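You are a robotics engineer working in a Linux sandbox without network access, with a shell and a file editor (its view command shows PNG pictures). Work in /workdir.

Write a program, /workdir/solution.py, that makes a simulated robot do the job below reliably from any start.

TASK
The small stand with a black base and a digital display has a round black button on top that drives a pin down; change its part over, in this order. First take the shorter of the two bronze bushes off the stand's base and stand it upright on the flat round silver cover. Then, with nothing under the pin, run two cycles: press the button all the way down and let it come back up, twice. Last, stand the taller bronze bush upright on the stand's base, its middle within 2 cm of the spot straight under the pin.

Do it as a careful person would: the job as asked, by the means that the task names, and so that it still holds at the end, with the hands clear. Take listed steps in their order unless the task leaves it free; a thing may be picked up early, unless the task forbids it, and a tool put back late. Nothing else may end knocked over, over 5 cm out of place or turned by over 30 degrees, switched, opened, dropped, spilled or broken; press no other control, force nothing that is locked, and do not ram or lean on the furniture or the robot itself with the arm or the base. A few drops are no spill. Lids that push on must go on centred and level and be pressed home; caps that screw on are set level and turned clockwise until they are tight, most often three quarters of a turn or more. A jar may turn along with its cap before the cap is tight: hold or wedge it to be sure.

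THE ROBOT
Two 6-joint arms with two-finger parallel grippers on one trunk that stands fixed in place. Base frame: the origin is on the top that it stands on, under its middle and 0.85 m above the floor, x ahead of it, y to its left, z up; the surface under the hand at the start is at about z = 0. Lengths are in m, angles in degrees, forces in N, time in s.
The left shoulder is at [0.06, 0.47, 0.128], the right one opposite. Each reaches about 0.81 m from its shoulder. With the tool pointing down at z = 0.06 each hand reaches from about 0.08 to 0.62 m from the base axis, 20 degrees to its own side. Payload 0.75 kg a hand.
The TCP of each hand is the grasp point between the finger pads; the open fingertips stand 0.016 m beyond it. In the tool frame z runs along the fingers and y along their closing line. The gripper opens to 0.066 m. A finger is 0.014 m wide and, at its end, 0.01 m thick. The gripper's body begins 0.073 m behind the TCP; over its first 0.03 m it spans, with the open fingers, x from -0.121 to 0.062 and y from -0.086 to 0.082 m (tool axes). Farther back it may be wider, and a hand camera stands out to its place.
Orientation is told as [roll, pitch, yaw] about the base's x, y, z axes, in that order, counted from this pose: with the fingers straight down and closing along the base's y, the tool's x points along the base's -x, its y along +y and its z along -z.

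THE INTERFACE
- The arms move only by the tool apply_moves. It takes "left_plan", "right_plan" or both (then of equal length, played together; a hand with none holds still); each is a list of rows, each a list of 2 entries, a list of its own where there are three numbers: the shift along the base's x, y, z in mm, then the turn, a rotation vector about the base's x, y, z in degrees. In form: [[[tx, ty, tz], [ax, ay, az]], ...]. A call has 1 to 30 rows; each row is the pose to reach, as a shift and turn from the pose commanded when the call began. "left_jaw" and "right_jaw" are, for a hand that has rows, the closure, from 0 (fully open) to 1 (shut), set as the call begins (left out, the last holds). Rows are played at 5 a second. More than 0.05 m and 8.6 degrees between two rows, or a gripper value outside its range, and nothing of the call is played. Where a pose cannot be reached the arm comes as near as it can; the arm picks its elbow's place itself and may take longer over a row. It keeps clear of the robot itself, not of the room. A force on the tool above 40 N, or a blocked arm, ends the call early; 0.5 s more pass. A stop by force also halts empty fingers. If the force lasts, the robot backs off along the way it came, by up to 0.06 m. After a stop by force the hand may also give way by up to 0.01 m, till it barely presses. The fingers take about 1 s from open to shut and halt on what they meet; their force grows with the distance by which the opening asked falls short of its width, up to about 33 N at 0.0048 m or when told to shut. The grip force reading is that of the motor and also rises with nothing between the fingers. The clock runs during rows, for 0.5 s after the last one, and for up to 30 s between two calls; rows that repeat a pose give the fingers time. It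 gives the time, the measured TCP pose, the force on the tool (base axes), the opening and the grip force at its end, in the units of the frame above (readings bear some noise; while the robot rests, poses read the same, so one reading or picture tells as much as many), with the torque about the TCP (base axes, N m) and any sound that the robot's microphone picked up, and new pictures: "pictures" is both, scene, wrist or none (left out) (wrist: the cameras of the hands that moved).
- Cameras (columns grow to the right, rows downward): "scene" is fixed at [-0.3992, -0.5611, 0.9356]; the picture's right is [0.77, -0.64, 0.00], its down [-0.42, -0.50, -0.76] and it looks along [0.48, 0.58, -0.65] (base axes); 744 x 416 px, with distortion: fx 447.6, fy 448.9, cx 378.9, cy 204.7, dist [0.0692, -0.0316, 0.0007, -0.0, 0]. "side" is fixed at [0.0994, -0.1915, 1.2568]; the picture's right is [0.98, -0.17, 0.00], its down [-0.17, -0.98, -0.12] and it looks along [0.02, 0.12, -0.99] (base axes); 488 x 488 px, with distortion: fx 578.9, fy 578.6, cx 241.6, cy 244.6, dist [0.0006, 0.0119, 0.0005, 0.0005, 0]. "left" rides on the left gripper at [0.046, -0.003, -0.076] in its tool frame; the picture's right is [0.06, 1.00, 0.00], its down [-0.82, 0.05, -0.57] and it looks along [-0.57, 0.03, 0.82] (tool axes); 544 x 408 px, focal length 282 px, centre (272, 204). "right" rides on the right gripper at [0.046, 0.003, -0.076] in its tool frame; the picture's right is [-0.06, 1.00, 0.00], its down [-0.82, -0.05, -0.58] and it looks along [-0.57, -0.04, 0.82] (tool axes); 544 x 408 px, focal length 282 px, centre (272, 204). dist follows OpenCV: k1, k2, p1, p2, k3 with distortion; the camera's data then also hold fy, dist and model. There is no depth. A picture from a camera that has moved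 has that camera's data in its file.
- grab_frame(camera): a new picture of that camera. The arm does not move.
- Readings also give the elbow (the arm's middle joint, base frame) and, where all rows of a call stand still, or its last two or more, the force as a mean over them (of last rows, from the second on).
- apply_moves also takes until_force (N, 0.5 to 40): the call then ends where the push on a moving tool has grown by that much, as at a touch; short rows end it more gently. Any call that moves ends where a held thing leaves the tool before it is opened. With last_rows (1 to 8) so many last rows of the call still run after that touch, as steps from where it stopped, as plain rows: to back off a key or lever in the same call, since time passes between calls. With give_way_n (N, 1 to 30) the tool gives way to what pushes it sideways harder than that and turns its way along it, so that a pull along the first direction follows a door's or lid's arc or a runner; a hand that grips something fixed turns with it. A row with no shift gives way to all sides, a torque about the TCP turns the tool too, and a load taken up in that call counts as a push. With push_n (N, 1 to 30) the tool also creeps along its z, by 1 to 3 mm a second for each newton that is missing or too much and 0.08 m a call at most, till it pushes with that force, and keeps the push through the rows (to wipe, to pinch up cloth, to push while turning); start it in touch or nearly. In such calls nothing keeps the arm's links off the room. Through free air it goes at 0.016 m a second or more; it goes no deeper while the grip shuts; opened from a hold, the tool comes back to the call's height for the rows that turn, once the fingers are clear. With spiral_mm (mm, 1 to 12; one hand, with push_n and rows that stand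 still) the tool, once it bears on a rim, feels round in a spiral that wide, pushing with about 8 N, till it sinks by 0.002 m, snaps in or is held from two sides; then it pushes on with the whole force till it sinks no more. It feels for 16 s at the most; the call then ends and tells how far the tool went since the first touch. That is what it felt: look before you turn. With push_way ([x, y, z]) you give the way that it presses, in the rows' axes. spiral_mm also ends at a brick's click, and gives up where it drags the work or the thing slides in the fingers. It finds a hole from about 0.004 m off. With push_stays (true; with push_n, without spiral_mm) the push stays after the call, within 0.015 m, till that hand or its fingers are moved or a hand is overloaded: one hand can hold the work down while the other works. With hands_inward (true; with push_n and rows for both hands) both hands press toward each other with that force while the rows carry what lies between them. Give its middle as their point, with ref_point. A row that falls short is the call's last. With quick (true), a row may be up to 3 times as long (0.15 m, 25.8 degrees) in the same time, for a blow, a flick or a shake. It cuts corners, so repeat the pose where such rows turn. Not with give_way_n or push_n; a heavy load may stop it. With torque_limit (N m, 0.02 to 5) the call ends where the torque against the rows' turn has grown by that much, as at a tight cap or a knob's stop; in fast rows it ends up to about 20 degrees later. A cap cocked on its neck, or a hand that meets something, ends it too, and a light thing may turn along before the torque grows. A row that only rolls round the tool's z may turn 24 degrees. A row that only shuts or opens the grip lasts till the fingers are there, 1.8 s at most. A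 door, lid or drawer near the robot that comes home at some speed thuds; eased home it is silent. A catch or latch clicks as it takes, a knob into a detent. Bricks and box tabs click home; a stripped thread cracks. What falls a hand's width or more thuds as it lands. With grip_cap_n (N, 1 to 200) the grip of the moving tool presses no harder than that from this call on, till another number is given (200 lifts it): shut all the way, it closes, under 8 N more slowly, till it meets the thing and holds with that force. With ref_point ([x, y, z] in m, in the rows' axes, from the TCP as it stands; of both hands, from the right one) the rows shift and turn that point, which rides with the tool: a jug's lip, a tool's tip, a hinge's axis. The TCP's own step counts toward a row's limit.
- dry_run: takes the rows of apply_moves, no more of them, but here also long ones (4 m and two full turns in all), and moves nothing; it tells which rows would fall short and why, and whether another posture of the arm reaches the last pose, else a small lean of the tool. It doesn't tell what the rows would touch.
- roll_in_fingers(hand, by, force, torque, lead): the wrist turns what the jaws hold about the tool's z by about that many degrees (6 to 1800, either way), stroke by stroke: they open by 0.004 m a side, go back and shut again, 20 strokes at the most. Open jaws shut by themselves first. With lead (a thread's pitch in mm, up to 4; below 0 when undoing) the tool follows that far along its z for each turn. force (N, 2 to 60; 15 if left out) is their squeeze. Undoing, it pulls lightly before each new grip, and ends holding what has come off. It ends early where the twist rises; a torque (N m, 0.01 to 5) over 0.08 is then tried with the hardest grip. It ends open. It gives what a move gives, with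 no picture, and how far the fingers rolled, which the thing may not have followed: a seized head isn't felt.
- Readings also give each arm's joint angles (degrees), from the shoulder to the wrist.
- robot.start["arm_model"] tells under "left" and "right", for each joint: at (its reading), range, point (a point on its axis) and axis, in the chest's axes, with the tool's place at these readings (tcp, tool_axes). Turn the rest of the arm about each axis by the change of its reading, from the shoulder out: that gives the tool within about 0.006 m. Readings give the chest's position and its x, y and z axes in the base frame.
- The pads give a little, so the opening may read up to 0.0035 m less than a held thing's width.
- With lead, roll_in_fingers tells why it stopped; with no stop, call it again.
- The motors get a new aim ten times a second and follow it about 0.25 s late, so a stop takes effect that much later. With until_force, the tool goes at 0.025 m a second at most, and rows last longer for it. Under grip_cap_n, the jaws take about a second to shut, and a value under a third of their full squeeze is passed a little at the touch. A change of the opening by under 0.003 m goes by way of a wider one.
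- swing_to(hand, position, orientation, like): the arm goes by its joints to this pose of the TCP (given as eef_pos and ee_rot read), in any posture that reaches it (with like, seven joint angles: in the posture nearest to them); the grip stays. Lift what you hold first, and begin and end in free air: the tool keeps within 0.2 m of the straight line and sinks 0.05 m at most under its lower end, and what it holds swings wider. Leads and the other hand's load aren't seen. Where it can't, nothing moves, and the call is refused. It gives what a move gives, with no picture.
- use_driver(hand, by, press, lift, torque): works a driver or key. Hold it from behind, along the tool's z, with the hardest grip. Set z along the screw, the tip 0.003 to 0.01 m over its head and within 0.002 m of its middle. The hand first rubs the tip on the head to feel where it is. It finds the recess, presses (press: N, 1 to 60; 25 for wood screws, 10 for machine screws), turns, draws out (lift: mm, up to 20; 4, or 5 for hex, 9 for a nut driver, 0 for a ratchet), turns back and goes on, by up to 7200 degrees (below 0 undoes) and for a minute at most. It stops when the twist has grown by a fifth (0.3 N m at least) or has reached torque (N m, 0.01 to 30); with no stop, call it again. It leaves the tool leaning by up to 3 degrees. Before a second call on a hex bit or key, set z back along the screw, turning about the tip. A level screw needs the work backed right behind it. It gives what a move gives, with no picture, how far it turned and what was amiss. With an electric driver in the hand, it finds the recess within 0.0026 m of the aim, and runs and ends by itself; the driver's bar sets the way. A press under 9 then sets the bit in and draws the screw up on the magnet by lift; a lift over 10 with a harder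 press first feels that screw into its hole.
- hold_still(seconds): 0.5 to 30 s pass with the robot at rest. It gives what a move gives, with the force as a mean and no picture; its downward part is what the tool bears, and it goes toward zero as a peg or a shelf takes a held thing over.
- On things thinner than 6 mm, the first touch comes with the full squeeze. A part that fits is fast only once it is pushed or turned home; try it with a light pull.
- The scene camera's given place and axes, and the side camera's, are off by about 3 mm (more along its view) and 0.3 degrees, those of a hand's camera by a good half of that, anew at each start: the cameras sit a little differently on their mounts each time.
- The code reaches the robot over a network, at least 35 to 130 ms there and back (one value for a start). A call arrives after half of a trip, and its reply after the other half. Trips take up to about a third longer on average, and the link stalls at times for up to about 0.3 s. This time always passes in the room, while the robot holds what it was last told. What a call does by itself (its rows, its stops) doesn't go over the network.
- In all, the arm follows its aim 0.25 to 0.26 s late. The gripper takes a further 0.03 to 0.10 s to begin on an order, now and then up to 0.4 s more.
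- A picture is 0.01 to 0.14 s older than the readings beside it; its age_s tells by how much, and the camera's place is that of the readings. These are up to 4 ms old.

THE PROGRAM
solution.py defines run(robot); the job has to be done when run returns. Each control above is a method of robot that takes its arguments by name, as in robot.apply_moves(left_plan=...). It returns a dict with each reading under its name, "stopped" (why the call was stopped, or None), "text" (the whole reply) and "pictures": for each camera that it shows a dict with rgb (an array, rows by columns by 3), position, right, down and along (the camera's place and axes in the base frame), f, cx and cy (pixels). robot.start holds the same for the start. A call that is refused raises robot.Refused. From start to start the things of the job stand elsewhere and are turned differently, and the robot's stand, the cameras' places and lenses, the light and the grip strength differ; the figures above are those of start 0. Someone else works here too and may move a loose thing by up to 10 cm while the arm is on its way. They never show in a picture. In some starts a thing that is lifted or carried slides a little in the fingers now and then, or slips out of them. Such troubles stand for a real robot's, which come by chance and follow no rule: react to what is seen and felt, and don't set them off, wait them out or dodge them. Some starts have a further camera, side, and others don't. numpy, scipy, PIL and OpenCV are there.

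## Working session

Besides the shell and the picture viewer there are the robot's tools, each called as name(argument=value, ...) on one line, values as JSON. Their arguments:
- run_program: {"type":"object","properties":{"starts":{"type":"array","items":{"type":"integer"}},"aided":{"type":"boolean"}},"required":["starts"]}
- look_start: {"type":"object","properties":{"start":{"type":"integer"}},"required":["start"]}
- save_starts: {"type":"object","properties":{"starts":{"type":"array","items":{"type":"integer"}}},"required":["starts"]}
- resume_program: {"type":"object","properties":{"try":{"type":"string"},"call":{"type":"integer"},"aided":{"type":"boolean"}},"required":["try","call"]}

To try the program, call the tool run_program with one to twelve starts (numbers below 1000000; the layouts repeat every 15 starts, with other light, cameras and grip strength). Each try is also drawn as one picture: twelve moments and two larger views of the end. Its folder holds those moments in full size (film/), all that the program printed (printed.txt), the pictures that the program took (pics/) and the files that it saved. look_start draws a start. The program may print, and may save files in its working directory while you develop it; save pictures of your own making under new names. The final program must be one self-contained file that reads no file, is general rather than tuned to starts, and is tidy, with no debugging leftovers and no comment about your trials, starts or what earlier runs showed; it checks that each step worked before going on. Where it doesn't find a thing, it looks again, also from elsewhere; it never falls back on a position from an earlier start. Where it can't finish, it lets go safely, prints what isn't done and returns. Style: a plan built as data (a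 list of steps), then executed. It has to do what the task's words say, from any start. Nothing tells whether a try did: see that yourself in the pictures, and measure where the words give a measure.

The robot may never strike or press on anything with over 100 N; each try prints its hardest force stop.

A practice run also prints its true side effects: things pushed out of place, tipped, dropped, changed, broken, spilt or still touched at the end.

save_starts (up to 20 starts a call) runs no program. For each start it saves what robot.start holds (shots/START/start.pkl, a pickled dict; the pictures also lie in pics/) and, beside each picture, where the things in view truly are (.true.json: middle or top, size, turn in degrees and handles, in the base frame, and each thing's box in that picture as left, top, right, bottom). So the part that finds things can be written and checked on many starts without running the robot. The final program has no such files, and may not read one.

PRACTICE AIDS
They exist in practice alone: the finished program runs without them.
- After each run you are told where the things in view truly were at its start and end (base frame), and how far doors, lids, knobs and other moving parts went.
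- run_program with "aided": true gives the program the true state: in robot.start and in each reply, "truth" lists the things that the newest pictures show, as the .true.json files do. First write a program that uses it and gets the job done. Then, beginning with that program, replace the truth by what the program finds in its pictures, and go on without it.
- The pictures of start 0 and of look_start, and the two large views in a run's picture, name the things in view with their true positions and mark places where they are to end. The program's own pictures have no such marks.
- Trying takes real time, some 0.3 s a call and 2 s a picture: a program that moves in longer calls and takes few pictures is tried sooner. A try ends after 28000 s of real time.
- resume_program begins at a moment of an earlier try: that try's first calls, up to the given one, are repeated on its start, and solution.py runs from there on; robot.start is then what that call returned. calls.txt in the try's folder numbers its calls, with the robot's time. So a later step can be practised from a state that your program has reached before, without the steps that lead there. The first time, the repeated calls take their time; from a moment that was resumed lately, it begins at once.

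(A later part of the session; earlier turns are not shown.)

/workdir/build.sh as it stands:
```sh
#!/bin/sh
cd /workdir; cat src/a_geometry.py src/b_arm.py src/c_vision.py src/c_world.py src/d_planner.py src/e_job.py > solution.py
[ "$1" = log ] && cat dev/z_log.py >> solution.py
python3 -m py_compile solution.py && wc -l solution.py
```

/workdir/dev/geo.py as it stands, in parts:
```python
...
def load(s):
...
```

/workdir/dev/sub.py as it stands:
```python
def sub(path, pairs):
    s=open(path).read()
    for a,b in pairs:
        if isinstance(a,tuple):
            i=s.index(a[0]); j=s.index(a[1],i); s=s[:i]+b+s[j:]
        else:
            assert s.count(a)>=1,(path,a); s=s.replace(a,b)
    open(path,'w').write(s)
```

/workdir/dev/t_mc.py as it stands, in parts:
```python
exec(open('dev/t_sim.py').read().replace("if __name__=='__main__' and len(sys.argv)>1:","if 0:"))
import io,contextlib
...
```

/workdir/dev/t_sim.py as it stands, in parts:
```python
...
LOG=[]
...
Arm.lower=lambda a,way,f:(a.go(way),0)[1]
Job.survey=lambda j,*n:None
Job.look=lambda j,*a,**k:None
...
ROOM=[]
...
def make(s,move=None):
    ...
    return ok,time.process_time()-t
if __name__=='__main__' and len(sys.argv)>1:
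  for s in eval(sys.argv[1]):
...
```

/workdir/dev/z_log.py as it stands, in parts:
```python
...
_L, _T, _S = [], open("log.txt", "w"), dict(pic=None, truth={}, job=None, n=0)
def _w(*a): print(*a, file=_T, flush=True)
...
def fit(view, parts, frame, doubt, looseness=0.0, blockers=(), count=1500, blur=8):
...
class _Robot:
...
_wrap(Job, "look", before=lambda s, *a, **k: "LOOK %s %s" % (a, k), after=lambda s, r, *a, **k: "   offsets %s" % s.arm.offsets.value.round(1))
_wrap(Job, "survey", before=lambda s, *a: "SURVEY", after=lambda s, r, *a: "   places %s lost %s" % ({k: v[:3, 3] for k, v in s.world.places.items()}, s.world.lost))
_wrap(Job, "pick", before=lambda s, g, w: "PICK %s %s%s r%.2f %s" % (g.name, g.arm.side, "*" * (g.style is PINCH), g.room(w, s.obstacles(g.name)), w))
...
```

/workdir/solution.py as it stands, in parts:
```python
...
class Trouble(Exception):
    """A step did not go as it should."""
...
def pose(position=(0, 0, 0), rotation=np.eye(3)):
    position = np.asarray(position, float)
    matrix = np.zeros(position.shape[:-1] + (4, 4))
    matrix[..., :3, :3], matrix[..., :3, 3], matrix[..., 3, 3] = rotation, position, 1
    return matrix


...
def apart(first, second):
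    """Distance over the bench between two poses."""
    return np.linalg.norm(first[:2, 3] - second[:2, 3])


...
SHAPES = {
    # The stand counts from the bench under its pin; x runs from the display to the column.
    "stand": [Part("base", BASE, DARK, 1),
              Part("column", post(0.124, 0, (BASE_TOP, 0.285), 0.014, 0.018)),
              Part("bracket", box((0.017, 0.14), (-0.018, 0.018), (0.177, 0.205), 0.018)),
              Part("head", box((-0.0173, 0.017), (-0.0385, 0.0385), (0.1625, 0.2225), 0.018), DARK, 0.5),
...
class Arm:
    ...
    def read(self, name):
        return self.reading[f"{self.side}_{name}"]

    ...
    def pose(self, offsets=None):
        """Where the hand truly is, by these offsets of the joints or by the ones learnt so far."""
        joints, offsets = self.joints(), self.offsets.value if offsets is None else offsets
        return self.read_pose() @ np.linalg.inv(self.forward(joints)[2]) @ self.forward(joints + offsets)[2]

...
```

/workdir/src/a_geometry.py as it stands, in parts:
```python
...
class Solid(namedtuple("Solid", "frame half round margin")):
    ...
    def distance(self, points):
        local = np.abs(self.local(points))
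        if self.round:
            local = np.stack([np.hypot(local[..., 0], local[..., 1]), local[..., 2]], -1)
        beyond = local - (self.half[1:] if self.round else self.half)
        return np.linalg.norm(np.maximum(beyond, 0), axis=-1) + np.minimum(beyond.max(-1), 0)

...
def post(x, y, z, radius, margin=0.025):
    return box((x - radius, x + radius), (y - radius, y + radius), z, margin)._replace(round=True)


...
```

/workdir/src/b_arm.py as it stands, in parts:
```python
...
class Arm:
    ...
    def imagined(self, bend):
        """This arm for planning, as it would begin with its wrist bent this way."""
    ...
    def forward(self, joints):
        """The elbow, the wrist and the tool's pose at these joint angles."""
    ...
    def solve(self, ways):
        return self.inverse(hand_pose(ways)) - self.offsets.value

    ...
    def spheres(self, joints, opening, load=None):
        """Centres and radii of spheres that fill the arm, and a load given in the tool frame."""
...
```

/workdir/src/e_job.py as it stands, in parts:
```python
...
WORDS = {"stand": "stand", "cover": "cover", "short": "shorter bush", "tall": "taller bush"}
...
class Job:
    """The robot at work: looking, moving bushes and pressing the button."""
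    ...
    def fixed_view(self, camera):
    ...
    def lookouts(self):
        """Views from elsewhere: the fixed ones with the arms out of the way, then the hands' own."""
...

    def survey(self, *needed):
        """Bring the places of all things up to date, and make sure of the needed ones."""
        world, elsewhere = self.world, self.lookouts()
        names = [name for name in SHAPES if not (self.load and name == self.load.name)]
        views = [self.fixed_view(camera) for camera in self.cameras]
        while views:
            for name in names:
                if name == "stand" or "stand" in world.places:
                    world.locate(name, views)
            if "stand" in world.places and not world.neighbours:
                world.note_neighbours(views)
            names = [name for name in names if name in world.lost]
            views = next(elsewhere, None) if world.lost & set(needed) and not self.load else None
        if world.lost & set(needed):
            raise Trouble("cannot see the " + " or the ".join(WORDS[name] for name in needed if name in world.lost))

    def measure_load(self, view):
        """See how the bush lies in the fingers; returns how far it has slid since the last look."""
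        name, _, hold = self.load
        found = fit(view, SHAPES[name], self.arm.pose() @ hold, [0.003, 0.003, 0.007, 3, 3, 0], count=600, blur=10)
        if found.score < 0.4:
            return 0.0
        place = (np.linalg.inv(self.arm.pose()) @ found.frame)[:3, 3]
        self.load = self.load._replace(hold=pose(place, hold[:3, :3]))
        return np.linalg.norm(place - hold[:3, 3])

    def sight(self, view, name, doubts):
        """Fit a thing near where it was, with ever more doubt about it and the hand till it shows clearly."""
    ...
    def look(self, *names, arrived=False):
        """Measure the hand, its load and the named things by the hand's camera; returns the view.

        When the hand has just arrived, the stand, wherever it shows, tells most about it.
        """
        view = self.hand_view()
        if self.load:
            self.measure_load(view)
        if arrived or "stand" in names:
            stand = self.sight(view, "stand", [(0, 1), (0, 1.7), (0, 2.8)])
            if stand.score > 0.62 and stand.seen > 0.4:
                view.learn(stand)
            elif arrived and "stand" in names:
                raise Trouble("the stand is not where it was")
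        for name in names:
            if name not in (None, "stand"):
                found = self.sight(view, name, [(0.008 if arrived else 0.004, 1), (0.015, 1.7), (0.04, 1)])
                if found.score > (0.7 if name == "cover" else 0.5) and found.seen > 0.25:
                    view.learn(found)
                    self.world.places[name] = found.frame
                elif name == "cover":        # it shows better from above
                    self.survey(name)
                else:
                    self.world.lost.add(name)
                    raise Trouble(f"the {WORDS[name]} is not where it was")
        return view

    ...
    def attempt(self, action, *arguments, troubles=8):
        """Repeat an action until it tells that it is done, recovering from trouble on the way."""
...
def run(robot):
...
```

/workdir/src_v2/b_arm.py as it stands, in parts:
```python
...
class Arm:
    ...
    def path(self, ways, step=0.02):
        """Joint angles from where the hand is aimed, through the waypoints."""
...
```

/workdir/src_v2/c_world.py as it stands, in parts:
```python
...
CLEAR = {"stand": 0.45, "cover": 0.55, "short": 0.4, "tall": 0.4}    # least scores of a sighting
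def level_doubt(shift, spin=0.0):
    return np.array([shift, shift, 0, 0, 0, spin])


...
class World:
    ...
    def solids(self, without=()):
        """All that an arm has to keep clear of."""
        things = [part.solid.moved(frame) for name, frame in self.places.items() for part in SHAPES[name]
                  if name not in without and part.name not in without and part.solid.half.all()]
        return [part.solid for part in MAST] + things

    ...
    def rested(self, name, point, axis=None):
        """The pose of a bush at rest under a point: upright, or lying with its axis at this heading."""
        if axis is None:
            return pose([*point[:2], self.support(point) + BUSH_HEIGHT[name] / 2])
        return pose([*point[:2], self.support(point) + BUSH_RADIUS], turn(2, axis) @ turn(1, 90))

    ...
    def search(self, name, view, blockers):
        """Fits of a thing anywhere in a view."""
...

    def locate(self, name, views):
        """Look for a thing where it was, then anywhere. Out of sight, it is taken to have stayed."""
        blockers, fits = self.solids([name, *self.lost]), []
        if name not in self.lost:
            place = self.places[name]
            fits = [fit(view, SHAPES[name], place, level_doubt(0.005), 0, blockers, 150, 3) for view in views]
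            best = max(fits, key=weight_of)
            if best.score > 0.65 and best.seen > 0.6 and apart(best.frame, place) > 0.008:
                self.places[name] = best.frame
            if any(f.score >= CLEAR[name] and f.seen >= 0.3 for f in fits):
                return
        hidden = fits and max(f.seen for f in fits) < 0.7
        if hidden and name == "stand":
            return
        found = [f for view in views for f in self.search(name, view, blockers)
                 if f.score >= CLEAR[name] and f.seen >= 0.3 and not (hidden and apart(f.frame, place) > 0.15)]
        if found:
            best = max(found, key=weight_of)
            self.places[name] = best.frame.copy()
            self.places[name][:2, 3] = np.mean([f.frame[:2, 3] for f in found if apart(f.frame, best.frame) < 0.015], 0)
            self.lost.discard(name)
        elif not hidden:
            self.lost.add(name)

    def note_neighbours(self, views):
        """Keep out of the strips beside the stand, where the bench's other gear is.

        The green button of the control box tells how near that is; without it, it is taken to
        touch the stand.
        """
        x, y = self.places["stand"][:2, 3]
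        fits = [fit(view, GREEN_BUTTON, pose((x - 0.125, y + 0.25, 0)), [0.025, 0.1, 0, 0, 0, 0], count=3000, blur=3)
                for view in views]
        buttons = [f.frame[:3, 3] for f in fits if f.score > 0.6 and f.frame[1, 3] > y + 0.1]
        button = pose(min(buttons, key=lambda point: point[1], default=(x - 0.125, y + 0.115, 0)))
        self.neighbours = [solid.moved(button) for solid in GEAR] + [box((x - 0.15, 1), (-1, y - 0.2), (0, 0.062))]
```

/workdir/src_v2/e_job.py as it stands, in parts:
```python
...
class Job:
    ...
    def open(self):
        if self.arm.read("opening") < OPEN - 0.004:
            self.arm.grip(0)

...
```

```bash
cd /workdir; cp -r src src_v3; cat > /tmp/e1.py <<'EOF'
exec(open('dev/sub.py').read())
sub('src/c_world.py',[
(('    def locate(self, name, views):','    def note_neighbours'),
'''    def locate(self, name, views):
        """Look for a thing where it was, then anywhere; returns whether it was seen.

        If its place is out of sight, it is taken to have stayed there.
        """
        if name != "stand" and "stand" not in self.places:
            return False
        place, blockers, fits = self.places.get(name), self.solids([name, *self.lost]), []
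        if name not in self.lost:
            fits = [fit(view, SHAPES[name], place, level_doubt(0.005), 0, blockers, 150, 3) for view in views]
            best = max(fits, key=weight_of)
            if best.score > 0.65 and best.seen > 0.6 and apart(best.frame, place) > 0.008:
                self.places[name] = best.frame
            if any(f.score >= CLEAR[name] and f.seen >= 0.3 for f in fits):
                return True
        hidden = fits and max(f.seen for f in fits) < 0.7
        if hidden and name == "stand":
            return False
        found = [f for view in views for f in self.search(name, view, blockers)
                 if f.score >= CLEAR[name] and f.seen >= 0.3 and not (hidden and apart(f.frame, place) > 0.15)]
        if found:
            best = max(found, key=weight_of).frame
            middle = np.mean([f.frame[:2, 3] for f in found if apart(f.frame, best) < 0.015], 0)
            self.places[name] = pose([*middle, best[2, 3]], best[:3, :3])
            self.lost.discard(name)
        elif not hidden:
            self.lost.add(name)
        return bool(found)

''')])
sub('src/e_job.py',[
(('    def survey(self, *needed):','    def measure_load'),
'''    def survey(self, *needed, afresh=False):
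        """Bring the places of all things up to date, and look from elsewhere for needed ones that are lost.

        Afresh, the same goes for those whose known place is merely hidden.
        """
        world, elsewhere = self.world, self.lookouts()
        unseen = [name for name in SHAPES if not (self.load and name == self.load.name)]
        views = [self.fixed_view(camera) for camera in self.cameras]
        while views:
            unseen = [name for name in unseen if not world.locate(name, views)]
            if "stand" in world.places and not world.neighbours:
                world.note_neighbours(views)
            sought = set(needed).intersection(unseen if afresh else world.lost)
            views = next(elsewhere, None) if sought and not self.load else None
        missing = [WORDS[name] for name in needed if name in world.lost]
        if missing:
            raise Trouble("cannot see the " + " or the ".join(missing))

'''),
('''                found = self.sight(view, name, [(0.008 if arrived else 0.004, 1), (0.015, 1.7), (0.04, 1)])
''','''                doubts = [(0.008, 1), (0.015, 1.7), (0.04, 1)] if arrived else [(0.004, 1), (0.04, 1), (0.015, 1.7)]
                found = self.sight(view, name, doubts)
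'''),
("self.survey(name)\n","self.survey(name, afresh=True)\n"),
])
sub('dev/z_log.py',[('before=lambda s, *a: "SURVEY", after=lambda s, r, *a:','before=lambda s, *a, **k: "SURVEY", after=lambda s, r, *a, **k:')])
sub('dev/t_sim.py',[('Job.survey=lambda j,*n:None','Job.survey=lambda j,*n,**k:None')])
EOF
python3 /tmp/e1.py
cat > dev/z_hard.py <<'EOF'

# ---- development harness: first bring a bush into a hard place, then run a part of the job afresh
class _Setup(Job):
    def targets(self, name, goal):
        return [self.world.rested(name, self.world.places["stand"][:3, 3] + [*self.spot, 0])] if goal else []
    def put(self, goal, target, way):
        name = self.load.name
        Job.put(self, None, target, way)
        if goal: self.placed.add(name)
def _layout(robot):
    t = _S["truth"]; key = np.r_[t["cover"][:2], t["tall"][:2]]
    return int(np.argmin([np.abs(key - k).sum() for k in _KEYS]))
def _afresh(robot, job):
    r = robot.hold_still(seconds=0.5)
    rb = _Robot(robot._r); rb.start = dict(robot.start, **{k: v for k, v in r.items() if k not in ("pictures", "truth")})
    return Job(rb)
def _run(robot):
    job = _Setup(robot); job.spot = np.array(_SPOTS[_layout(robot)]) / 1000
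    print("spot", job.spot, "set up:", job.attempt(Job.move, "short", "stand", troubles=3), job.attempt(Job.let_go))
    _w("RECOVER ------ afresh")
    job = _afresh(robot, job)
    job.survey(*SHAPES); print("truly at", ((_S["truth"]["short"] - _S["truth"]["stand"]) * 1000).round())
    print("moved:", job.attempt(Job.move, "short", "cover"), job.attempt(Job.let_go))
EOF
cat > dev/mk.py <<'EOF'
import sys,subprocess; sys.path.insert(0,'dev')
from geo import load
subprocess.run('./build.sh log',shell=True)
keys=[[*load(s)[1]['bearing cover']['centre'][:2],*load(s)[1]['tall']['centre'][:2]] for s in range(15)]
open('solution.py','a').write('\n_KEYS=%r\n'%[[float(x) for x in k] for k in keys]+'\n'.join(sys.argv[2:])+'\n'+''.join(open('dev/%s.py'%n).read() for n in sys.argv[1].split(',') if n))
subprocess.run('python3 -m py_compile solution.py',shell=True)
EOF
cat > /tmp/q.py <<'EOF'
exec(open('dev/t_sim.py').read().replace("if __name__=='__main__' and len(sys.argv)>1:","if 0:"))
import io,contextlib
for s,spot in eval(sys.argv[1]).items():
    j=make(s); W=j.world; W.places['short']=W.rested('short',W.places['stand'][:3,3]+[spot[0]/1000,spot[1]/1000,0])
    LOG.clear(); ROOM.clear(); ok=j.attempt(Job.move,'short','cover',troubles=2)
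    print(s,spot,ok,' | '.join(l for l in LOG if l[:2]!='sw'))
EOF
OMP_NUM_THREADS=1 python3 /tmp/q.py "{0:(46,13),3:(72,-3),5:(50,32),6:(64,44),9:(69,23),11:(40,49),13:(80,-30),14:(85,40)}"
```

```text
0 (46, 13) True PICK* short r lean66 h100 r0.64 | PUT cover [ 0.04 -0.18] h165 r0.85
3 (72, -3) True PICK* short r lean70 h70 r0.40 | PUT cover [ 0.12 -0.17] h50 r0.77
5 (50, 32) True PICK* short l lean40 h-90 r0.56 | PUT cover [ 0.06 -0.22] h-105 r0.96
6 (64, 44) True PICK* short l lean33 h-70 r0.22 | PUT cover [0.15 0.03] h-125 r1.00
9 (69, 23) True PICK* short l lean48 h-65 r0.18 | PUT cover [ 0.09 -0.19] h-130 r1.00
11 (40, 49) True PICK* short l lean-30 h115 r0.53 | PUT None [ 0.29 -0.02] h105 r0.58 | PICK short r lean63 h10 r0.79 | PUT cover [ 0.07 -0.29] h0 r0.63
13 (80, -30) True PICK short r lean55 h70 r0.69 | PUT cover [ 0.1  -0.11] h100 r0.69
14 (85, 40) True PICK* short r lean55 h-40 r0.35 | PUT cover [ 0.11 -0.22] h5 r0.96
```

```bash
cd /workdir; cat > /tmp/q2.py <<'EOF'
exec(open('dev/t_sim.py').read().replace("if __name__=='__main__' and len(sys.argv)>1:","if 0:"))
for s,spot in eval(sys.argv[1]).items():
    j=make(s); W=j.world; j.targets=lambda n,g:[W.rested('short',W.places['stand'][:3,3]+[spot[0]/1000,spot[1]/1000,0])] if g else []
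    j.stands_on=lambda *a:True
    LOG.clear(); ROOM.clear(); ok=j.attempt(Job.move,'short','stand',troubles=2)
    print(s,spot,ok,' | '.join(l for l in LOG if l[:2]!='sw'))
EOF
OMP_NUM_THREADS=1 python3 /tmp/q2.py "{0:(46,13),3:(72,-3),5:(50,32),6:(64,44),9:(69,23),11:(40,49),13:(80,-30),14:(85,40)}"
```

```text
0 (46, 13) True PICK* short r lean66 h90 r0.70 | PUT stand  h100 r0.64
3 (72, -3) True PICK* short r lean70 h70 r0.77 | PUT stand  h70 r0.40
5 (50, 32) True PICK* short l lean62 h-20 r0.96 | PUT stand  h-50 r0.29
Trouble: there is no way to take the shorter bush
Trouble: there is no way to take the shorter bush
6 (64, 44) False 
Trouble: there is no way to take the shorter bush
Trouble: there is no way to take the shorter bush
9 (69, 23) False 
11 (40, 49) True PICK* short l lean55 h0 r0.53 | PUT stand  h-35 r0.35
13 (80, -30) True PICK short r lean63 h20 r0.67 | PUT stand  h60 r0.51
14 (85, 40) True PICK* short r lean55 h0 r0.53 | PUT stand  h-40 r0.35
```

```bash
cd /workdir; cat > /tmp/q2.py <<'EOF'
exec(open('dev/t_sim.py').read().replace("if __name__=='__main__' and len(sys.argv)>1:","if 0:"))
for s,spots in eval(sys.argv[1]):
    j=make(s); W=j.world; j.stands_on=lambda *a:True; LOG.clear(); ROOM.clear()
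    for spot in spots:
        j.targets=lambda n,g:[W.rested('short',W.places['stand'][:3,3]+[spot[0]/1000,spot[1]/1000,0])] if g else []
        j.placed=set(); ok=j.attempt(Job.move,'short','stand',troubles=1)
    print(s,spots,ok,' | '.join(l for l in LOG if l[:2]!='sw'))
EOF
OMP_NUM_THREADS=1 python3 /tmp/q2.py "[(6,[(-40,40),(64,44)]),(9,[(-40,40),(69,23)]),(6,[(55,40)]),(9,[(60,15)])]"
```

```text
6 [(-40, 40), (64, 44)] True PICK* short r lean66 h20 r0.87 | PUT stand  h50 r0.87 | PICK* short l lean33 h-110 r0.17 | PUT stand  h-70 r0.22
9 [(-40, 40), (69, 23)] True PICK short r lean63 h0 r0.79 | PUT stand  h0 r0.79 | PICK* short l lean48 h-55 r0.70 | PUT stand  h-65 r0.18
Trouble: there is no way to take the shorter bush
6 [(55, 40)] False 
9 [(60, 15)] True PICK* short r lean70 h70 r0.77 | PUT stand  h90 r0.45
```

```bash
cd /workdir; python3 - <<'EOF'
exec(open('dev/sub.py').read())
sub('dev/z_hard.py',[(('    job = _Setup(robot); job.spot','    _w("RECOVER'),
'''    job = _Setup(robot)
    for spot in _SPOTS[_layout(robot)]:
        job.spot, job.placed = np.array(spot) / 1000, set()
        print("spot", job.spot, "set up:", job.attempt(Job.move, "short", "stand", troubles=3))
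    job.attempt(Job.let_go)
''')])
EOF
python3 dev/mk.py z_hard "_SPOTS={0:[(46,13)],3:[(72,-3)],5:[(50,32)],6:[(-40,40),(64,44)],9:[(-40,40),(69,23)],11:[(40,49)],13:[(80,-30)],14:[(85,40)]}"
```

```text
1517 solution.py
```

run_program(starts=[0,3,5,11], aided=true)

```text
start 0: the program ran to its end; ended at 395 s after 159 calls; force stops 0; side effects: none; picture: runs/018_start0/film.png
truly, at the start (base frame, m): bronze bush middle [0.33, -0.074, 0.061], turned -90.0 degrees; bearing cover middle [0.035, -0.184, 0.006], turned 162.0 degrees; gauge plunger middle [0.333, -0.074, 0.203], slid to -0.0 (shut 0.0, open 0.07); bronze bush middle [0.069, 0.074, 0.025], turned 87.0 degrees; gauge table top [0.333, -0.074, 0.045], turned 180.0 degrees; metal ring middle [0.39, 0.325, 0.135], turned -100.0 degrees; metal ring middle [0.39, 0.65, 0.135], turned -86.0 degrees; twenty-eighth bench conveyor roller middle [0.39, 0.47, 0.044], turned to 0.0 degrees (shut 0.0, open 360.0); twenty-ninth bench conveyor roller middle [0.39, 0.424, 0.044], turned to -0.0 degrees (shut 0.0, open 360.0); twenty-seventh bench conveyor roller middle [0.39, 0.515, 0.044], turned to 0.0 degrees (shut 0.0, open 360.0); bench scale middle [0.372, -0.469, 0.03], turned -90.0 degrees; thirtieth bench conveyor roller middle [0.39, 0.378, 0.044], turned to -0.0 degrees (shut 0.0, open 360.0); twenty-sixth bench conveyor roller middle [0.39, 0.561, 0.044], turned to 0.0 degrees (shut 0.0, open 360.0); tare button middle [0.207, -0.544, 0.042], slid to -0.0 (shut 0.0, open 0.002); thirty-first bench conveyor roller middle [0.39, 0.332, 0.044], turned to -0.0 degrees (shut 0.0, open 360.0); twenty-fifth bench conveyor roller middle [0.39, 0.607, 0.044], turned to 0.0 degrees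 (shut 0.0, open 360.0)
truly, at the end (base frame, m): bronze bush middle [0.034, -0.186, 0.028], turned -109.0 degrees; bearing cover middle [0.035, -0.184, 0.006], turned 162.0 degrees; gauge plunger middle [0.333, -0.074, 0.203], slid to -0.0 (shut 0.0, open 0.07); bronze bush middle [0.069, 0.074, 0.025], turned 87.0 degrees; gauge table top [0.333, -0.074, 0.045], turned -180.0 degrees; metal ring middle [0.39, 0.326, 0.135], turned -100.0 degrees; metal ring middle [0.39, 0.65, 0.135], turned -86.0 degrees; twenty-eighth bench conveyor roller middle [0.39, 0.47, 0.044], turned to 0.0 degrees (shut 0.0, open 360.0); twenty-ninth bench conveyor roller middle [0.39, 0.424, 0.044], turned to -8.5 degrees (shut 0.0, open 360.0); twenty-seventh bench conveyor roller middle [0.39, 0.515, 0.044], turned to 0.0 degrees (shut 0.0, open 360.0); tare button middle [0.207, -0.544, 0.042], slid to -0.0 (shut 0.0, open 0.002); thirtieth bench conveyor roller middle [0.39, 0.378, 0.044], turned to -6.4 degrees (shut 0.0, open 360.0); twenty-sixth bench conveyor roller middle [0.39, 0.561, 0.044], turned to 0.0 degrees (shut 0.0, open 360.0); bench scale middle [0.372, -0.469, 0.03], turned -90.0 degrees; thirty-first bench conveyor roller middle [0.39, 0.332, 0.044], turned to -4.4 degrees (shut 0.0, open 360.0); twenty-fifth bench conveyor roller middle [0.39, 0.607, 0.044], turned to 0.0 degrees (shut 0.0, open 360.0)
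truly, parts that move: gauge plunger slides from 0 (shut) to 70 (open) mm: -0 at the start, -0 to -0 on the way, -0 at the end; twenty-eighth bench conveyor roller turns from 0 (shut) to 360 (open) degrees: 0 at the start, 0 to 0 on the way, 0 at the end; twenty-ninth bench conveyor roller turns from 0 (shut) to 360 (open) degrees: -0 at the start, -8.5 to -0 on the way, -8.5 at the end; twenty-seventh bench conveyor roller turns from 0 (shut) to 360 (open) degrees: 0 at the start, 0 to 0 on the way, 0 at the end; thirtieth bench conveyor roller turns from 0 (shut) to 360 (open) degrees: -0 at the start, -6.4 to -0 on the way, -6.4 at the end; twenty-sixth bench conveyor roller turns from 0 (shut) to 360 (open) degrees: 0 at the start, 0 to 0 on the way, 0 at the end; tare button slides from 0 (shut) to 2 (open) mm: -0 at the start, -0 to -0 on the way, -0 at the end; thirty-first bench conveyor roller turns from 0 (shut) to 360 (open) degrees: -0 at the start, -4.4 to 3.6 on the way, -4.4 at the end
spot [0.046 0.013] set up: True
truly at [45. 16. 61.]
Trouble: there is no room to take the shorter bush this way
Trouble: something is in the way of the left hand
Trouble: something is in the way of the left hand
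moved: True True

start 3: the program ran to its end; ended at 271 s after 111 calls; force stops 0; side effects: none; picture: runs/018_start3/film.png
truly, at the start (base frame, m): bronze bush middle [0.33, -0.065, 0.061], turned -90.0 degrees; bearing cover middle [0.117, -0.171, 0.006], turned -9.0 degrees; gauge plunger middle [0.333, -0.065, 0.203], slid to -0.0 (shut 0.0, open 0.07); bronze bush middle [0.061, 0.137, 0.025], turned -2.0 degrees; gauge table top [0.333, -0.065, 0.045], turned 180.0 degrees; metal ring middle [0.39, 0.325, 0.135], turned -100.0 degrees; metal ring middle [0.39, 0.65, 0.135], turned -86.0 degrees; twenty-eighth bench conveyor roller middle [0.39, 0.47, 0.044], turned to 0.0 degrees (shut 0.0, open 360.0); twenty-seventh bench conveyor roller middle [0.39, 0.515, 0.044], turned to 0.0 degrees (shut 0.0, open 360.0); twenty-ninth bench conveyor roller middle [0.39, 0.424, 0.044], turned to -0.0 degrees (shut 0.0, open 360.0); bench scale middle [0.372, -0.46, 0.03], turned -90.0 degrees; tare button middle [0.207, -0.535, 0.042], slid to -0.0 (shut 0.0, open 0.002); twenty-sixth bench conveyor roller middle [0.39, 0.561, 0.044], turned to 0.0 degrees (shut 0.0, open 360.0); thirtieth bench conveyor roller middle [0.39, 0.378, 0.044], turned to -0.0 degrees (shut 0.0, open 360.0); twenty-fifth bench conveyor roller middle [0.39, 0.607, 0.044], turned to 0.0 degrees (shut 0.0, open 360.0); thirty-first bench conveyor roller middle [0.39, 0.332, 0.044], turned to -0.0 degrees (shut 0.0, open 360.0)
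truly, at the end (base frame, m): bronze bush middle [0.116, -0.169, 0.028], turned -125.0 degrees; bearing cover middle [0.117, -0.171, 0.006], turned -9.0 degrees; gauge plunger middle [0.333, -0.065, 0.203], slid to -0.0 (shut 0.0, open 0.07); bronze bush middle [0.061, 0.137, 0.025], turned -2.0 degrees; gauge table top [0.333, -0.065, 0.045], turned -180.0 degrees; metal ring middle [0.39, 0.325, 0.135], turned -100.0 degrees; metal ring middle [0.39, 0.65, 0.135], turned -86.0 degrees; twenty-eighth bench conveyor roller middle [0.39, 0.47, 0.044], turned to 0.0 degrees (shut 0.0, open 360.0); twenty-seventh bench conveyor roller middle [0.39, 0.515, 0.044], turned to 0.0 degrees (shut 0.0, open 360.0); twenty-ninth bench conveyor roller middle [0.39, 0.424, 0.044], turned to -0.0 degrees (shut 0.0, open 360.0); twenty-sixth bench conveyor roller middle [0.39, 0.561, 0.044], turned to 0.0 degrees (shut 0.0, open 360.0); thirtieth bench conveyor roller middle [0.39, 0.378, 0.044], turned to -0.0 degrees (shut 0.0, open 360.0); twenty-fifth bench conveyor roller middle [0.39, 0.607, 0.044], turned to 0.0 degrees (shut 0.0, open 360.0); thirty-first bench conveyor roller middle [0.39, 0.332, 0.044], turned to -0.0 degrees (shut 0.0, open 360.0); twenty-fourth bench conveyor roller middle [0.39, 0.653, 0.044], turned to 0.0 degrees (shut 0.0, open 360.0); thirty-second bench conveyor roller middle [0.39, 0.287, 0.044], turned to -0.0 degrees (shut 0.0, open 360.0)
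truly, parts that move: gauge plunger slides from 0 (shut) to 70 (open) mm: -0 at the start, -0 to -0 on the way, -0 at the end; twenty-eighth bench conveyor roller turns from 0 (shut) to 360 (open) degrees: 0 at the start, 0 to 0 on the way, 0 at the end; twenty-seventh bench conveyor roller turns from 0 (shut) to 360 (open) degrees: 0 at the start, 0 to 0 on the way, 0 at the end; twenty-ninth bench conveyor roller turns from 0 (shut) to 360 (open) degrees: -0 at the start, -0 to -0 on the way, -0 at the end; tare button slides from 0 (shut) to 2 (open) mm: -0 at the start, -0 to -0 on the way, -0 at the end; twenty-sixth bench conveyor roller turns from 0 (shut) to 360 (open) degrees: 0 at the start, 0 to 0 on the way, 0 at the end; thirtieth bench conveyor roller turns from 0 (shut) to 360 (open) degrees: -0 at the start, -0 to -0 on the way, -0 at the end; twenty-fifth bench conveyor roller turns from 0 (shut) to 360 (open) degrees: 0 at the start, 0 to 0 on the way, 0 at the end
spot [ 0.072 -0.003] set up: True
truly at [69.  0. 61.]
Trouble: there is no room to take the shorter bush this way
moved: True True

start 5: the program ran to its end; ended at 234 s after 102 calls; force stops 0; side effects: none; picture: runs/018_start5/film.png
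truly, at the start (base frame, m): bronze bush middle [0.33, -0.088, 0.061], turned -90.0 degrees; bearing cover middle [0.048, -0.237, 0.006], turned -129.0 degrees; gauge plunger middle [0.333, -0.088, 0.203], slid to -0.0 (shut 0.0, open 0.07); bronze bush middle [0.151, -0.005, 0.025], turned 81.0 degrees; gauge table top [0.333, -0.088, 0.045], turned 180.0 degrees; metal ring middle [0.39, 0.325, 0.135], turned -100.0 degrees; metal ring middle [0.39, 0.65, 0.135], turned -86.0 degrees; twenty-eighth bench conveyor roller middle [0.39, 0.47, 0.044], turned to 0.0 degrees (shut 0.0, open 360.0); twenty-seventh bench conveyor roller middle [0.39, 0.515, 0.044], turned to 0.0 degrees (shut 0.0, open 360.0); twenty-ninth bench conveyor roller middle [0.39, 0.424, 0.044], turned to -0.0 degrees (shut 0.0, open 360.0); bench scale middle [0.372, -0.483, 0.03], turned -90.0 degrees; twenty-sixth bench conveyor roller middle [0.39, 0.561, 0.044], turned to 0.0 degrees (shut 0.0, open 360.0); thirtieth bench conveyor roller middle [0.39, 0.378, 0.044], turned to -0.0 degrees (shut 0.0, open 360.0); tare button middle [0.207, -0.558, 0.042], slid to -0.0 (shut 0.0, open 0.002); twenty-fifth bench conveyor roller middle [0.39, 0.607, 0.044], turned to 0.0 degrees (shut 0.0, open 360.0); thirty-first bench conveyor roller middle [0.39, 0.332, 0.044], turned to -0.0 degrees (shut 0.0, open 360.0)
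truly, at the end (base frame, m): bronze bush middle [0.059, -0.217, 0.028], turned -140.0 degrees; bearing cover middle [0.048, -0.237, 0.006], turned -129.0 degrees; gauge plunger middle [0.333, -0.088, 0.203], slid to -0.0 (shut 0.0, open 0.07); bronze bush middle [0.151, -0.005, 0.025], turned 81.0 degrees; gauge table top [0.333, -0.088, 0.045], turned 180.0 degrees; bench scale middle [0.372, -0.483, 0.03], turned -90.0 degrees; tare button middle [0.207, -0.558, 0.042], slid to -0.0 (shut 0.0, open 0.002); metal ring middle [0.39, 0.325, 0.135], turned -100.0 degrees; metal ring middle [0.39, 0.65, 0.135], turned -86.0 degrees; twenty-eighth bench conveyor roller middle [0.39, 0.47, 0.044], turned to 0.0 degrees (shut 0.0, open 360.0); twenty-seventh bench conveyor roller middle [0.39, 0.515, 0.044], turned to 0.0 degrees (shut 0.0, open 360.0); twenty-ninth bench conveyor roller middle [0.39, 0.424, 0.044], turned to -0.0 degrees (shut 0.0, open 360.0); twenty-sixth bench conveyor roller middle [0.39, 0.561, 0.044], turned to 0.0 degrees (shut 0.0, open 360.0); thirtieth bench conveyor roller middle [0.39, 0.378, 0.044], turned to -0.0 degrees (shut 0.0, open 360.0); twenty-fifth bench conveyor roller middle [0.39, 0.607, 0.044], turned to 0.0 degrees (shut 0.0, open 360.0); thirty-first bench conveyor roller middle [0.39, 0.332, 0.044], turned to -0.0 degrees (shut 0.0, open 360.0)
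truly, parts that move: gauge plunger slides from 0 (shut) to 70 (open) mm: -0 at the start, -0 to -0 on the way, -0 at the end; twenty-eighth bench conveyor roller turns from 0 (shut) to 360 (open) degrees: 0 at the start, 0 to 0 on the way, 0 at the end; twenty-seventh bench conveyor roller turns from 0 (shut) to 360 (open) degrees: 0 at the start, 0 to 0 on the way, 0 at the end; twenty-ninth bench conveyor roller turns from 0 (shut) to 360 (open) degrees: -0 at the start, -0 to -0 on the way, -0 at the end; twenty-sixth bench conveyor roller turns from 0 (shut) to 360 (open) degrees: 0 at the start, 0 to 0 on the way, 0 at the end; thirtieth bench conveyor roller turns from 0 (shut) to 360 (open) degrees: -0 at the start, -0 to -0 on the way, -0 at the end; tare button slides from 0 (shut) to 2 (open) mm: -0 at the start, -0 to -0 on the way, -0 at the end; twenty-fifth bench conveyor roller turns from 0 (shut) to 360 (open) degrees: 0 at the start, 0 to 0 on the way, 0 at the end
spot [0.05  0.032] set up: True
truly at [53. 33. 61.]
moved: True True

start 11: the program ran to its end; ended at 233 s after 102 calls; force stops 0; side effects: none; picture: runs/018_start11/film.png
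truly, at the start (base frame, m): bronze bush middle [0.33, -0.073, 0.061], turned -90.0 degrees; bearing cover middle [0.066, -0.289, 0.006], turned 172.0 degrees; gauge plunger middle [0.333, -0.073, 0.203], slid to -0.0 (shut 0.0, open 0.07); bronze bush middle [0.156, -0.005, 0.025], turned 106.0 degrees; gauge table top [0.333, -0.073, 0.045], turned 180.0 degrees; metal ring middle [0.39, 0.325, 0.135], turned -100.0 degrees; metal ring middle [0.39, 0.65, 0.135], turned -86.0 degrees; twenty-eighth bench conveyor roller middle [0.39, 0.47, 0.044], turned to 0.0 degrees (shut 0.0, open 360.0); twenty-seventh bench conveyor roller middle [0.39, 0.515, 0.044], turned to 0.0 degrees (shut 0.0, open 360.0); twenty-ninth bench conveyor roller middle [0.39, 0.424, 0.044], turned to -0.0 degrees (shut 0.0, open 360.0); bench scale middle [0.372, -0.468, 0.03], turned -90.0 degrees; twenty-sixth bench conveyor roller middle [0.39, 0.561, 0.044], turned to 0.0 degrees (shut 0.0, open 360.0); tare button middle [0.207, -0.543, 0.042], slid to -0.0 (shut 0.0, open 0.002); thirtieth bench conveyor roller middle [0.39, 0.378, 0.044], turned to -0.0 degrees (shut 0.0, open 360.0); twenty-fifth bench conveyor roller middle [0.39, 0.607, 0.044], turned to 0.0 degrees (shut 0.0, open 360.0); thirty-first bench conveyor roller middle [0.39, 0.332, 0.044], turned to -0.0 degrees (shut 0.0, open 360.0)
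truly, at the end (base frame, m): bronze bush middle [0.076, -0.272, 0.028], turned 171.0 degrees; bearing cover middle [0.066, -0.289, 0.006], turned 172.0 degrees; gauge plunger middle [0.333, -0.073, 0.203], slid to -0.0 (shut 0.0, open 0.07); bronze bush middle [0.156, -0.005, 0.025], turned 106.0 degrees; gauge table top [0.333, -0.073, 0.045], turned 180.0 degrees; bench scale middle [0.372, -0.468, 0.03], turned -90.0 degrees; tare button middle [0.207, -0.543, 0.042], slid to -0.0 (shut 0.0, open 0.002); metal ring middle [0.39, 0.325, 0.135], turned -100.0 degrees; metal ring middle [0.39, 0.65, 0.135], turned -86.0 degrees; twenty-eighth bench conveyor roller middle [0.39, 0.47, 0.044], turned to 0.0 degrees (shut 0.0, open 360.0); twenty-seventh bench conveyor roller middle [0.39, 0.515, 0.044], turned to 0.0 degrees (shut 0.0, open 360.0); twenty-ninth bench conveyor roller middle [0.39, 0.424, 0.044], turned to -0.0 degrees (shut 0.0, open 360.0); twenty-sixth bench conveyor roller middle [0.39, 0.561, 0.044], turned to 0.0 degrees (shut 0.0, open 360.0); thirtieth bench conveyor roller middle [0.39, 0.378, 0.044], turned to -0.0 degrees (shut 0.0, open 360.0); twenty-fifth bench conveyor roller middle [0.39, 0.607, 0.044], turned to 0.0 degrees (shut 0.0, open 360.0); thirty-first bench conveyor roller middle [0.39, 0.332, 0.044], turned to -0.0 degrees (shut 0.0, open 360.0)
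truly, parts that move: gauge plunger slides from 0 (shut) to 70 (open) mm: -0 at the start, -0 to -0 on the way, -0 at the end; twenty-eighth bench conveyor roller turns from 0 (shut) to 360 (open) degrees: 0 at the start, 0 to 0 on the way, 0 at the end; twenty-seventh bench conveyor roller turns from 0 (shut) to 360 (open) degrees: 0 at the start, 0 to 0 on the way, 0 at the end; twenty-ninth bench conveyor roller turns from 0 (shut) to 360 (open) degrees: -0 at the start, -0 to -0 on the way, -0 at the end; twenty-sixth bench conveyor roller turns from 0 (shut) to 360 (open) degrees: 0 at the start, 0 to 0 on the way, 0 at the end; tare button slides from 0 (shut) to 2 (open) mm: -0 at the start, -0 to -0 on the way, -0 at the end; thirtieth bench conveyor roller turns from 0 (shut) to 360 (open) degrees: -0 at the start, -0 to -0 on the way, -0 at the end; twenty-fifth bench conveyor roller turns from 0 (shut) to 360 (open) degrees: 0 at the start, 0 to 0 on the way, 0 at the end
spot [0.04  0.049] set up: True
truly at [42. 44. 61.]
moved: True True
```

```bash
cd /workdir; python3 dev/sum.py 018 e | cut -c1-300; grep -n "PICK\|RECOVER" runs/018_start0/log.txt | cut -c1-150
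```

```text
018_start0 
  PICK short right* r0.67 h90. l66. [3:st.40 sh.82(-1,2,0)] [4:sh.81(-1,1,0)] [5:sh.79(-1,1,0)] [6:sh.71(-1,3,-1)] 
  PUT None h100. l66. [9:sh.83(-1,3,0) st.67] [10:sh.82(3,-3,0)] [11:sh.78(3,-3,0)] lowe0.4 [12:st.57 sh.88(0,-5,0)] 
  RECOVER ------ afresh 
  PICK short right* r0.56 h105. l66. [17:st.62 sh.87(-3,-1,0)] [18:sh.83(-3,-0,0)] [19:sh.79(-2,0,0)] 
  RECOVER <run_path>.Trouble: there is no room to take the shorter bush this way 
  PICK short left* r0.40 h-110. l48. [22:st.74 sh.85(-0,-2,0)] [23:sh.84(-1,-2,0)] 
  RECOVER <run_path>.Trouble: something is in the way of the left hand 
  PICK short left* r0.32 h-95. l48. [26:st.58 sh.87(0,-2,0)] [27:sh.78(-0,-3,0)] 
  RECOVER <run_path>.Trouble: something is in the way of the left hand 
  PICK short left* r0.31 h-90. l40. [30:st.75 sh.86(1,-2,0)] [31:sh.83(1,0,0)] [32:sh.74(2,1,0)] [33:sh.81(1,1,0)] SLID4.0 
  PUT cover h-115. l40. [36:sh.79(2,-3,0) co.87(-0,-2,0)] [37:sh.80(2,-2,-1) co.92(0,-2,0)] [38:sh.84(1,-3,-0)] lowe-0.1 [39:sh.87(0,-4,0) co.82(-0,-3,0)]
018_start11 
  PICK short left* r0.58 h0. l55. [3:st.87 sh.88(-1,-0,0)] [4:sh.88(-2,0,0)] [5:sh.82(-3,1,0)] [6:sh.72(-0,1,-2)] SLID3.1 
  PUT None h-35. l55. [9:sh.89(-2,3,-1) st.80] [10:sh.89(-4,3,-2)] [11:sh.87(-4,4,-2)] lowe-1.4 [12:st.83 sh.85(-0,-1,0)] 
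  RECOVER ------ afresh 
  PICK short left* r0.31 h-45. l55. [17:st.81 sh.87(-2,-2,0)] [18:sh.81(-2,-1,0)] [19:sh.82(-2,-0,0)] [20:sh.83(-3,1,-0)] 
  PUT cover h-110. l55. [23:sh.86(-1,-0,7) co.78(-3,3,0)] [24:sh.87(-2,4,-1) co.85(-4,4,0)] [25:sh.90(-2,6,-0)] lowe0.6 [26:sh.89(-2,4,0) co.86(-4,6,0)]
018_start3 
  PICK short right* r0.77 h70. l70. [3:st.57 sh.85(2,-1,0)] [4:sh.84(2,-0,0)] [5:sh.77(2,-0,0)] [6:sh.87(2,0,0)] 
  PUT None h70. l70. [9:sh.86(1,0,1) st.51] [10:sh.89(2,0,1)] [11:sh.88(2,0,1)] lowe0.8 [12:st.59 sh.83(2,-2,0)] 
  RECOVER ------ afresh 
  PICK short right* r0.51 h75. l70. [17:st.44 sh.79(2,-2,0)] 
  RECOVER <run_path>.Trouble: there is no room to take the shorter bush this way 
  PICK short right* r0.34 h70. l70. [20:st.61 sh.83(2,-2,0)] [21:sh.82(2,-2,0)] [22:sh.84(2,-2,0)] [23:sh.86(3,-0,0)] 
  PUT cover h35. l70. [26:sh.67(5,-3,-2) st.74 co.75(2,-1,0)] [27:sh.90(2,1,-0) co.66(2,1,0)] [30:sh.89(1,1,-0)] lowe0.1 [31:st.61 sh.82(4,1,0) co.80(2,0,0)]
018_start5 
  PICK short left* r0.96 h-20. l62. [3:st.83 sh.92(-6,-2,0)] [4:sh.81(-7,-2,0)] [5:sh.84(-7,-2,0)] [6:sh.78(-7,-2,0)] 
  PUT None h-50. l62. [9:sh.76(-4,-2,2) st.78] [10:sh.76(-4,-2,2)] [11:sh.80(-5,-2,1)] lowe1.0 [12:st.73 sh.85(-6,-0,0)] 
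  RECOVER ------ afresh 
  PICK short left* r0.66 h-85. l40. [17:st.86 sh.72(-4,2,0)] [18:sh.78(-4,2,0)] [19:sh.85(-4,2,0)] [20:sh.88(-4,2,-0)] 
  PUT cover h-105. l40. [23:sh.84(-3,2,-1) co.68(-6,2,0)] [26:sh.81(-3,2,-2) co.67(-4,1,0)] [29:sh.87(-3,2,-0)] lowe-1.2 [30:sh.88(-3,3,0) co.46(-82,-74,0)]
28:PICK short right* r0.67 [ 0.328 -0.084  0.077 90.    66.   ]
113:RECOVER ------ afresh
151:PICK short right* r0.56 [  0.376  -0.071   0.077 105.     66.   ]
175:RECOVER <run_path>.Trouble: there is no room to take the shorter bush this way
197:PICK short left* r0.40 [   0.378   -0.052    0.079 -110.      48.   ]
214:RECOVER <run_path>.Trouble: something is in the way of the left hand
230:PICK short left* r0.32 [  0.378  -0.053   0.079 -95.     48.   ]
250:RECOVER <run_path>.Trouble: something is in the way of the left hand
266:PICK short left* r0.31 [  0.378  -0.055   0.08  -90.     40.   ]
```

View /workdir/runs/018_start0/film.png

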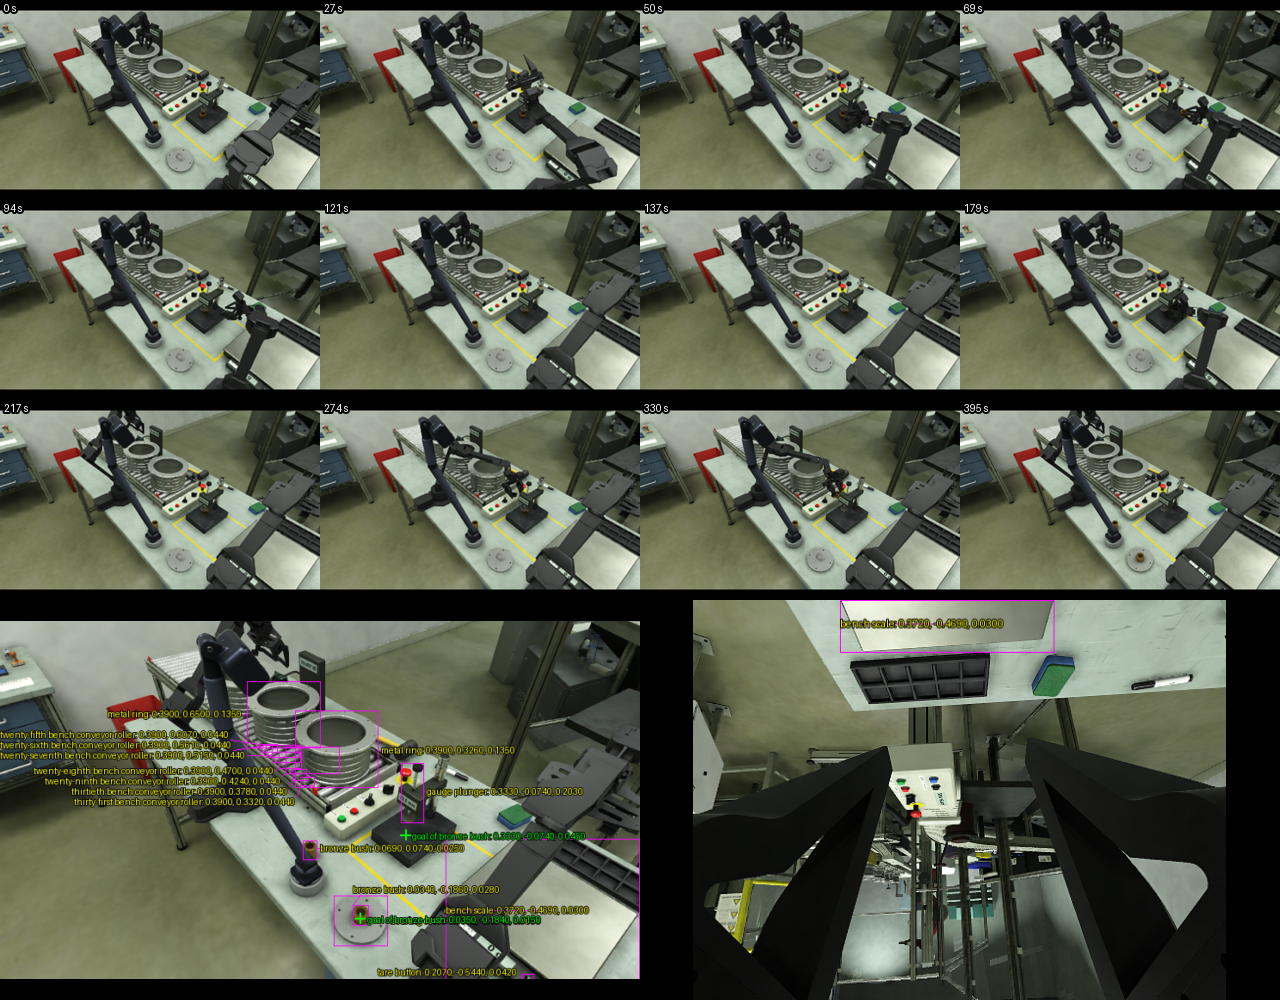

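```bash
cd /workdir; sed -n 197,250p runs/018_start0/log.txt | grep -v "fit \|offsets" | cut -c1-160; ls runs/018_start0/film; cat > /tmp/q3.py <<'EOF'
exec(open('dev/t_sim.py').read().replace("if __name__=='__main__' and len(sys.argv)>1:","if 0:"))
j=make(0); a=j.arms[1].imagined(-1)
st,T=load(0)
print([ (k,v.get('centre'),v.get('size')) for k,v in T.items() if 'ring' in k])
for bend in (-1,1):
  a=j.arms[1].imagined(bend)
  for w in ([0.378,-0.052,0.079,-110,48],[0.378,-0.053,0.079,-95,48],[0.378,-0.055,0.08,-90,40]):
    q=a.solve([np.array(w,float)]); c,r=a.spheres(np.nan_to_num(q),.051); e,wr,t=a.forward(q)
    ring=post(.39,.325,(0,.2),.1); d=ring.distance(c[0])-r; k=np.argmin(d)
    print(bend,w,q.round(),'elbow',e.round(3),'wrist',wr.round(3),'ring d %.3f'%d[k],k-len(r),c[0][k])
EOF
python3 /tmp/q3.py
```

```text
PICK short left* r0.40 [   0.378   -0.052    0.079 -110.      48.   ]
LOOK ('short',) {'arrived': True}
pic 22 left t=-1.0
 grip l 0.051 -> 0.051
 go l [   0.395   -0.012    0.119 -110.      48.   ] miss [-1.9 -1.9  1.7] F [2.3, -1.0, 5.9] t=254.5
LOOK ('short',) {'arrived': False}
pic 23 left t=-1.0
 go l [   0.391   -0.02     0.113 -110.283   48.255] miss [ 0.9 -0.1  0.5] F [-15.2, 15.5, 0.0] t=256.1
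 go l [   0.389   -0.027    0.106 -110.212   48.191] miss [4.4 2.7 5.3] F [-10.9, 14.7, 3.4] t=257.2
 go l [   0.389   -0.027    0.106 -110.212   48.191] miss [3.3 1.3 5.8] F [-8.3, 12.2, 7.3] t=258.2
RECOVER <run_path>.Trouble: something is in the way of the left hand
 grip l 0.051 -> 0.051
SURVEY
pic 24 scene t=-1.0
pic 25 side t=-1.0
   places {'stand': array([ 0.333, -0.076,  0.   ]), 'cover': array([ 0.034, -0.185,  0.   ]), 'short': array([ 0.377, -0.06 ,  0.061]), 'tall': array([0.071, 0
 grip l 0.066 -> 0.066
 may_go True
 travel True [ -45.    23.4   82.9  145.3  -55.8 -112.9] F [13.3, -12.4, -1.9] t=274.3
PICK short left* r0.32 [  0.378  -0.053   0.079 -95.     48.   ]
LOOK ('short',) {'arrived': True}
pic 26 left t=-1.0
 grip l 0.051 -> 0.0508
 go l [  0.383  -0.009   0.119 -95.     48.   ] miss [-1.2  2.4 -1. ] F [-3.9, 6.1, 2.8] t=281.7
LOOK ('short',) {'arrived': False}
pic 27 left t=-1.0
 go l [  0.381  -0.014   0.112 -95.018  47.886] miss [ 0.9 -2.   2.9] F [-11.8, 13.7, 0.4] t=283.6
 go l [  0.381  -0.02    0.107 -95.014  47.909] miss [-0.1  0.4  0.2] F [-11.7, 14.2, 1.4] t=284.6
 go l [  0.381  -0.027   0.102 -95.011  47.932] miss [0.3 0.  2.4] F [-12.1, 15.0, 1.7] t=285.6
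 go l [  0.38   -0.033   0.096 -95.007  47.954] miss [ 2.5 -1.1  9.7] F [-12.5, 17.2, 5.6] t=286.7
 go l [  0.38   -0.033   0.096 -95.007  47.954] miss [ 3.5 -1.3  9.4] F [-0.8, 2.7, 12.9] t=287.7
RECOVER <run_path>.Trouble: something is in the way of the left hand
00_0s.png
01_27s.png
02_50s.png
03_69s.png
04_94s.png
05_121s.png
06_137s.png
07_179s.png
08_217s.png
09_274s.png
10_330s.png
11_395s.png
[('bearing cover', [0.035, -0.184, 0.006], [0.14, 0.14, 0.012]), ('metal ring', [0.39, 0.65, 0.135], [0.292, 0.292, 0.15])]
-1 [0.378, -0.052, 0.079, -110, 48] [[-46.  43.  66. 128. -58. -93.]] elbow [[0.232 0.292 0.309]] wrist [[0.429 0.087 0.213]] ring d 0.047 -7 [0.331 0.189 0.26 ]
-1 [0.378, -0.053, 0.079, -95, 48] [[ -49.   36.   78.  127.  -42. -100.]] elbow [[0.21  0.301 0.334]] wrist [[0.391 0.095 0.213]] ring d 0.059 -6 [0.324 0.171 0.258]
-1 [0.378, -0.055, 0.08, -90, 40] [[ -51.   36.   73.  144.  -43. -120.]] elbow [[0.201 0.294 0.334]] wrist [[0.378 0.073 0.233]] ring d 0.081 -7 [0.29  0.183 0.283]
1 [0.378, -0.052, 0.079, -110, 48] [[-46.  43.  66. -52.  58.  87.]] elbow [[0.232 0.292 0.309]] wrist [[0.429 0.087 0.213]] ring d 0.047 -7 [0.331 0.189 0.26 ]
1 [0.378, -0.053, 0.079, -95, 48] [[-49.  36.  78. -53.  42.  80.]] elbow [[0.21  0.301 0.334]] wrist [[0.391 0.095 0.213]] ring d 0.059 -6 [0.324 0.171 0.258]
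1 [0.378, -0.055, 0.08, -90, 40] [[-51.  36.  73. -36.  43.  60.]] elbow [[0.201 0.294 0.334]] wrist [[0.378 0.073 0.233]] ring d 0.081 -7 [0.29  0.183 0.283]
```

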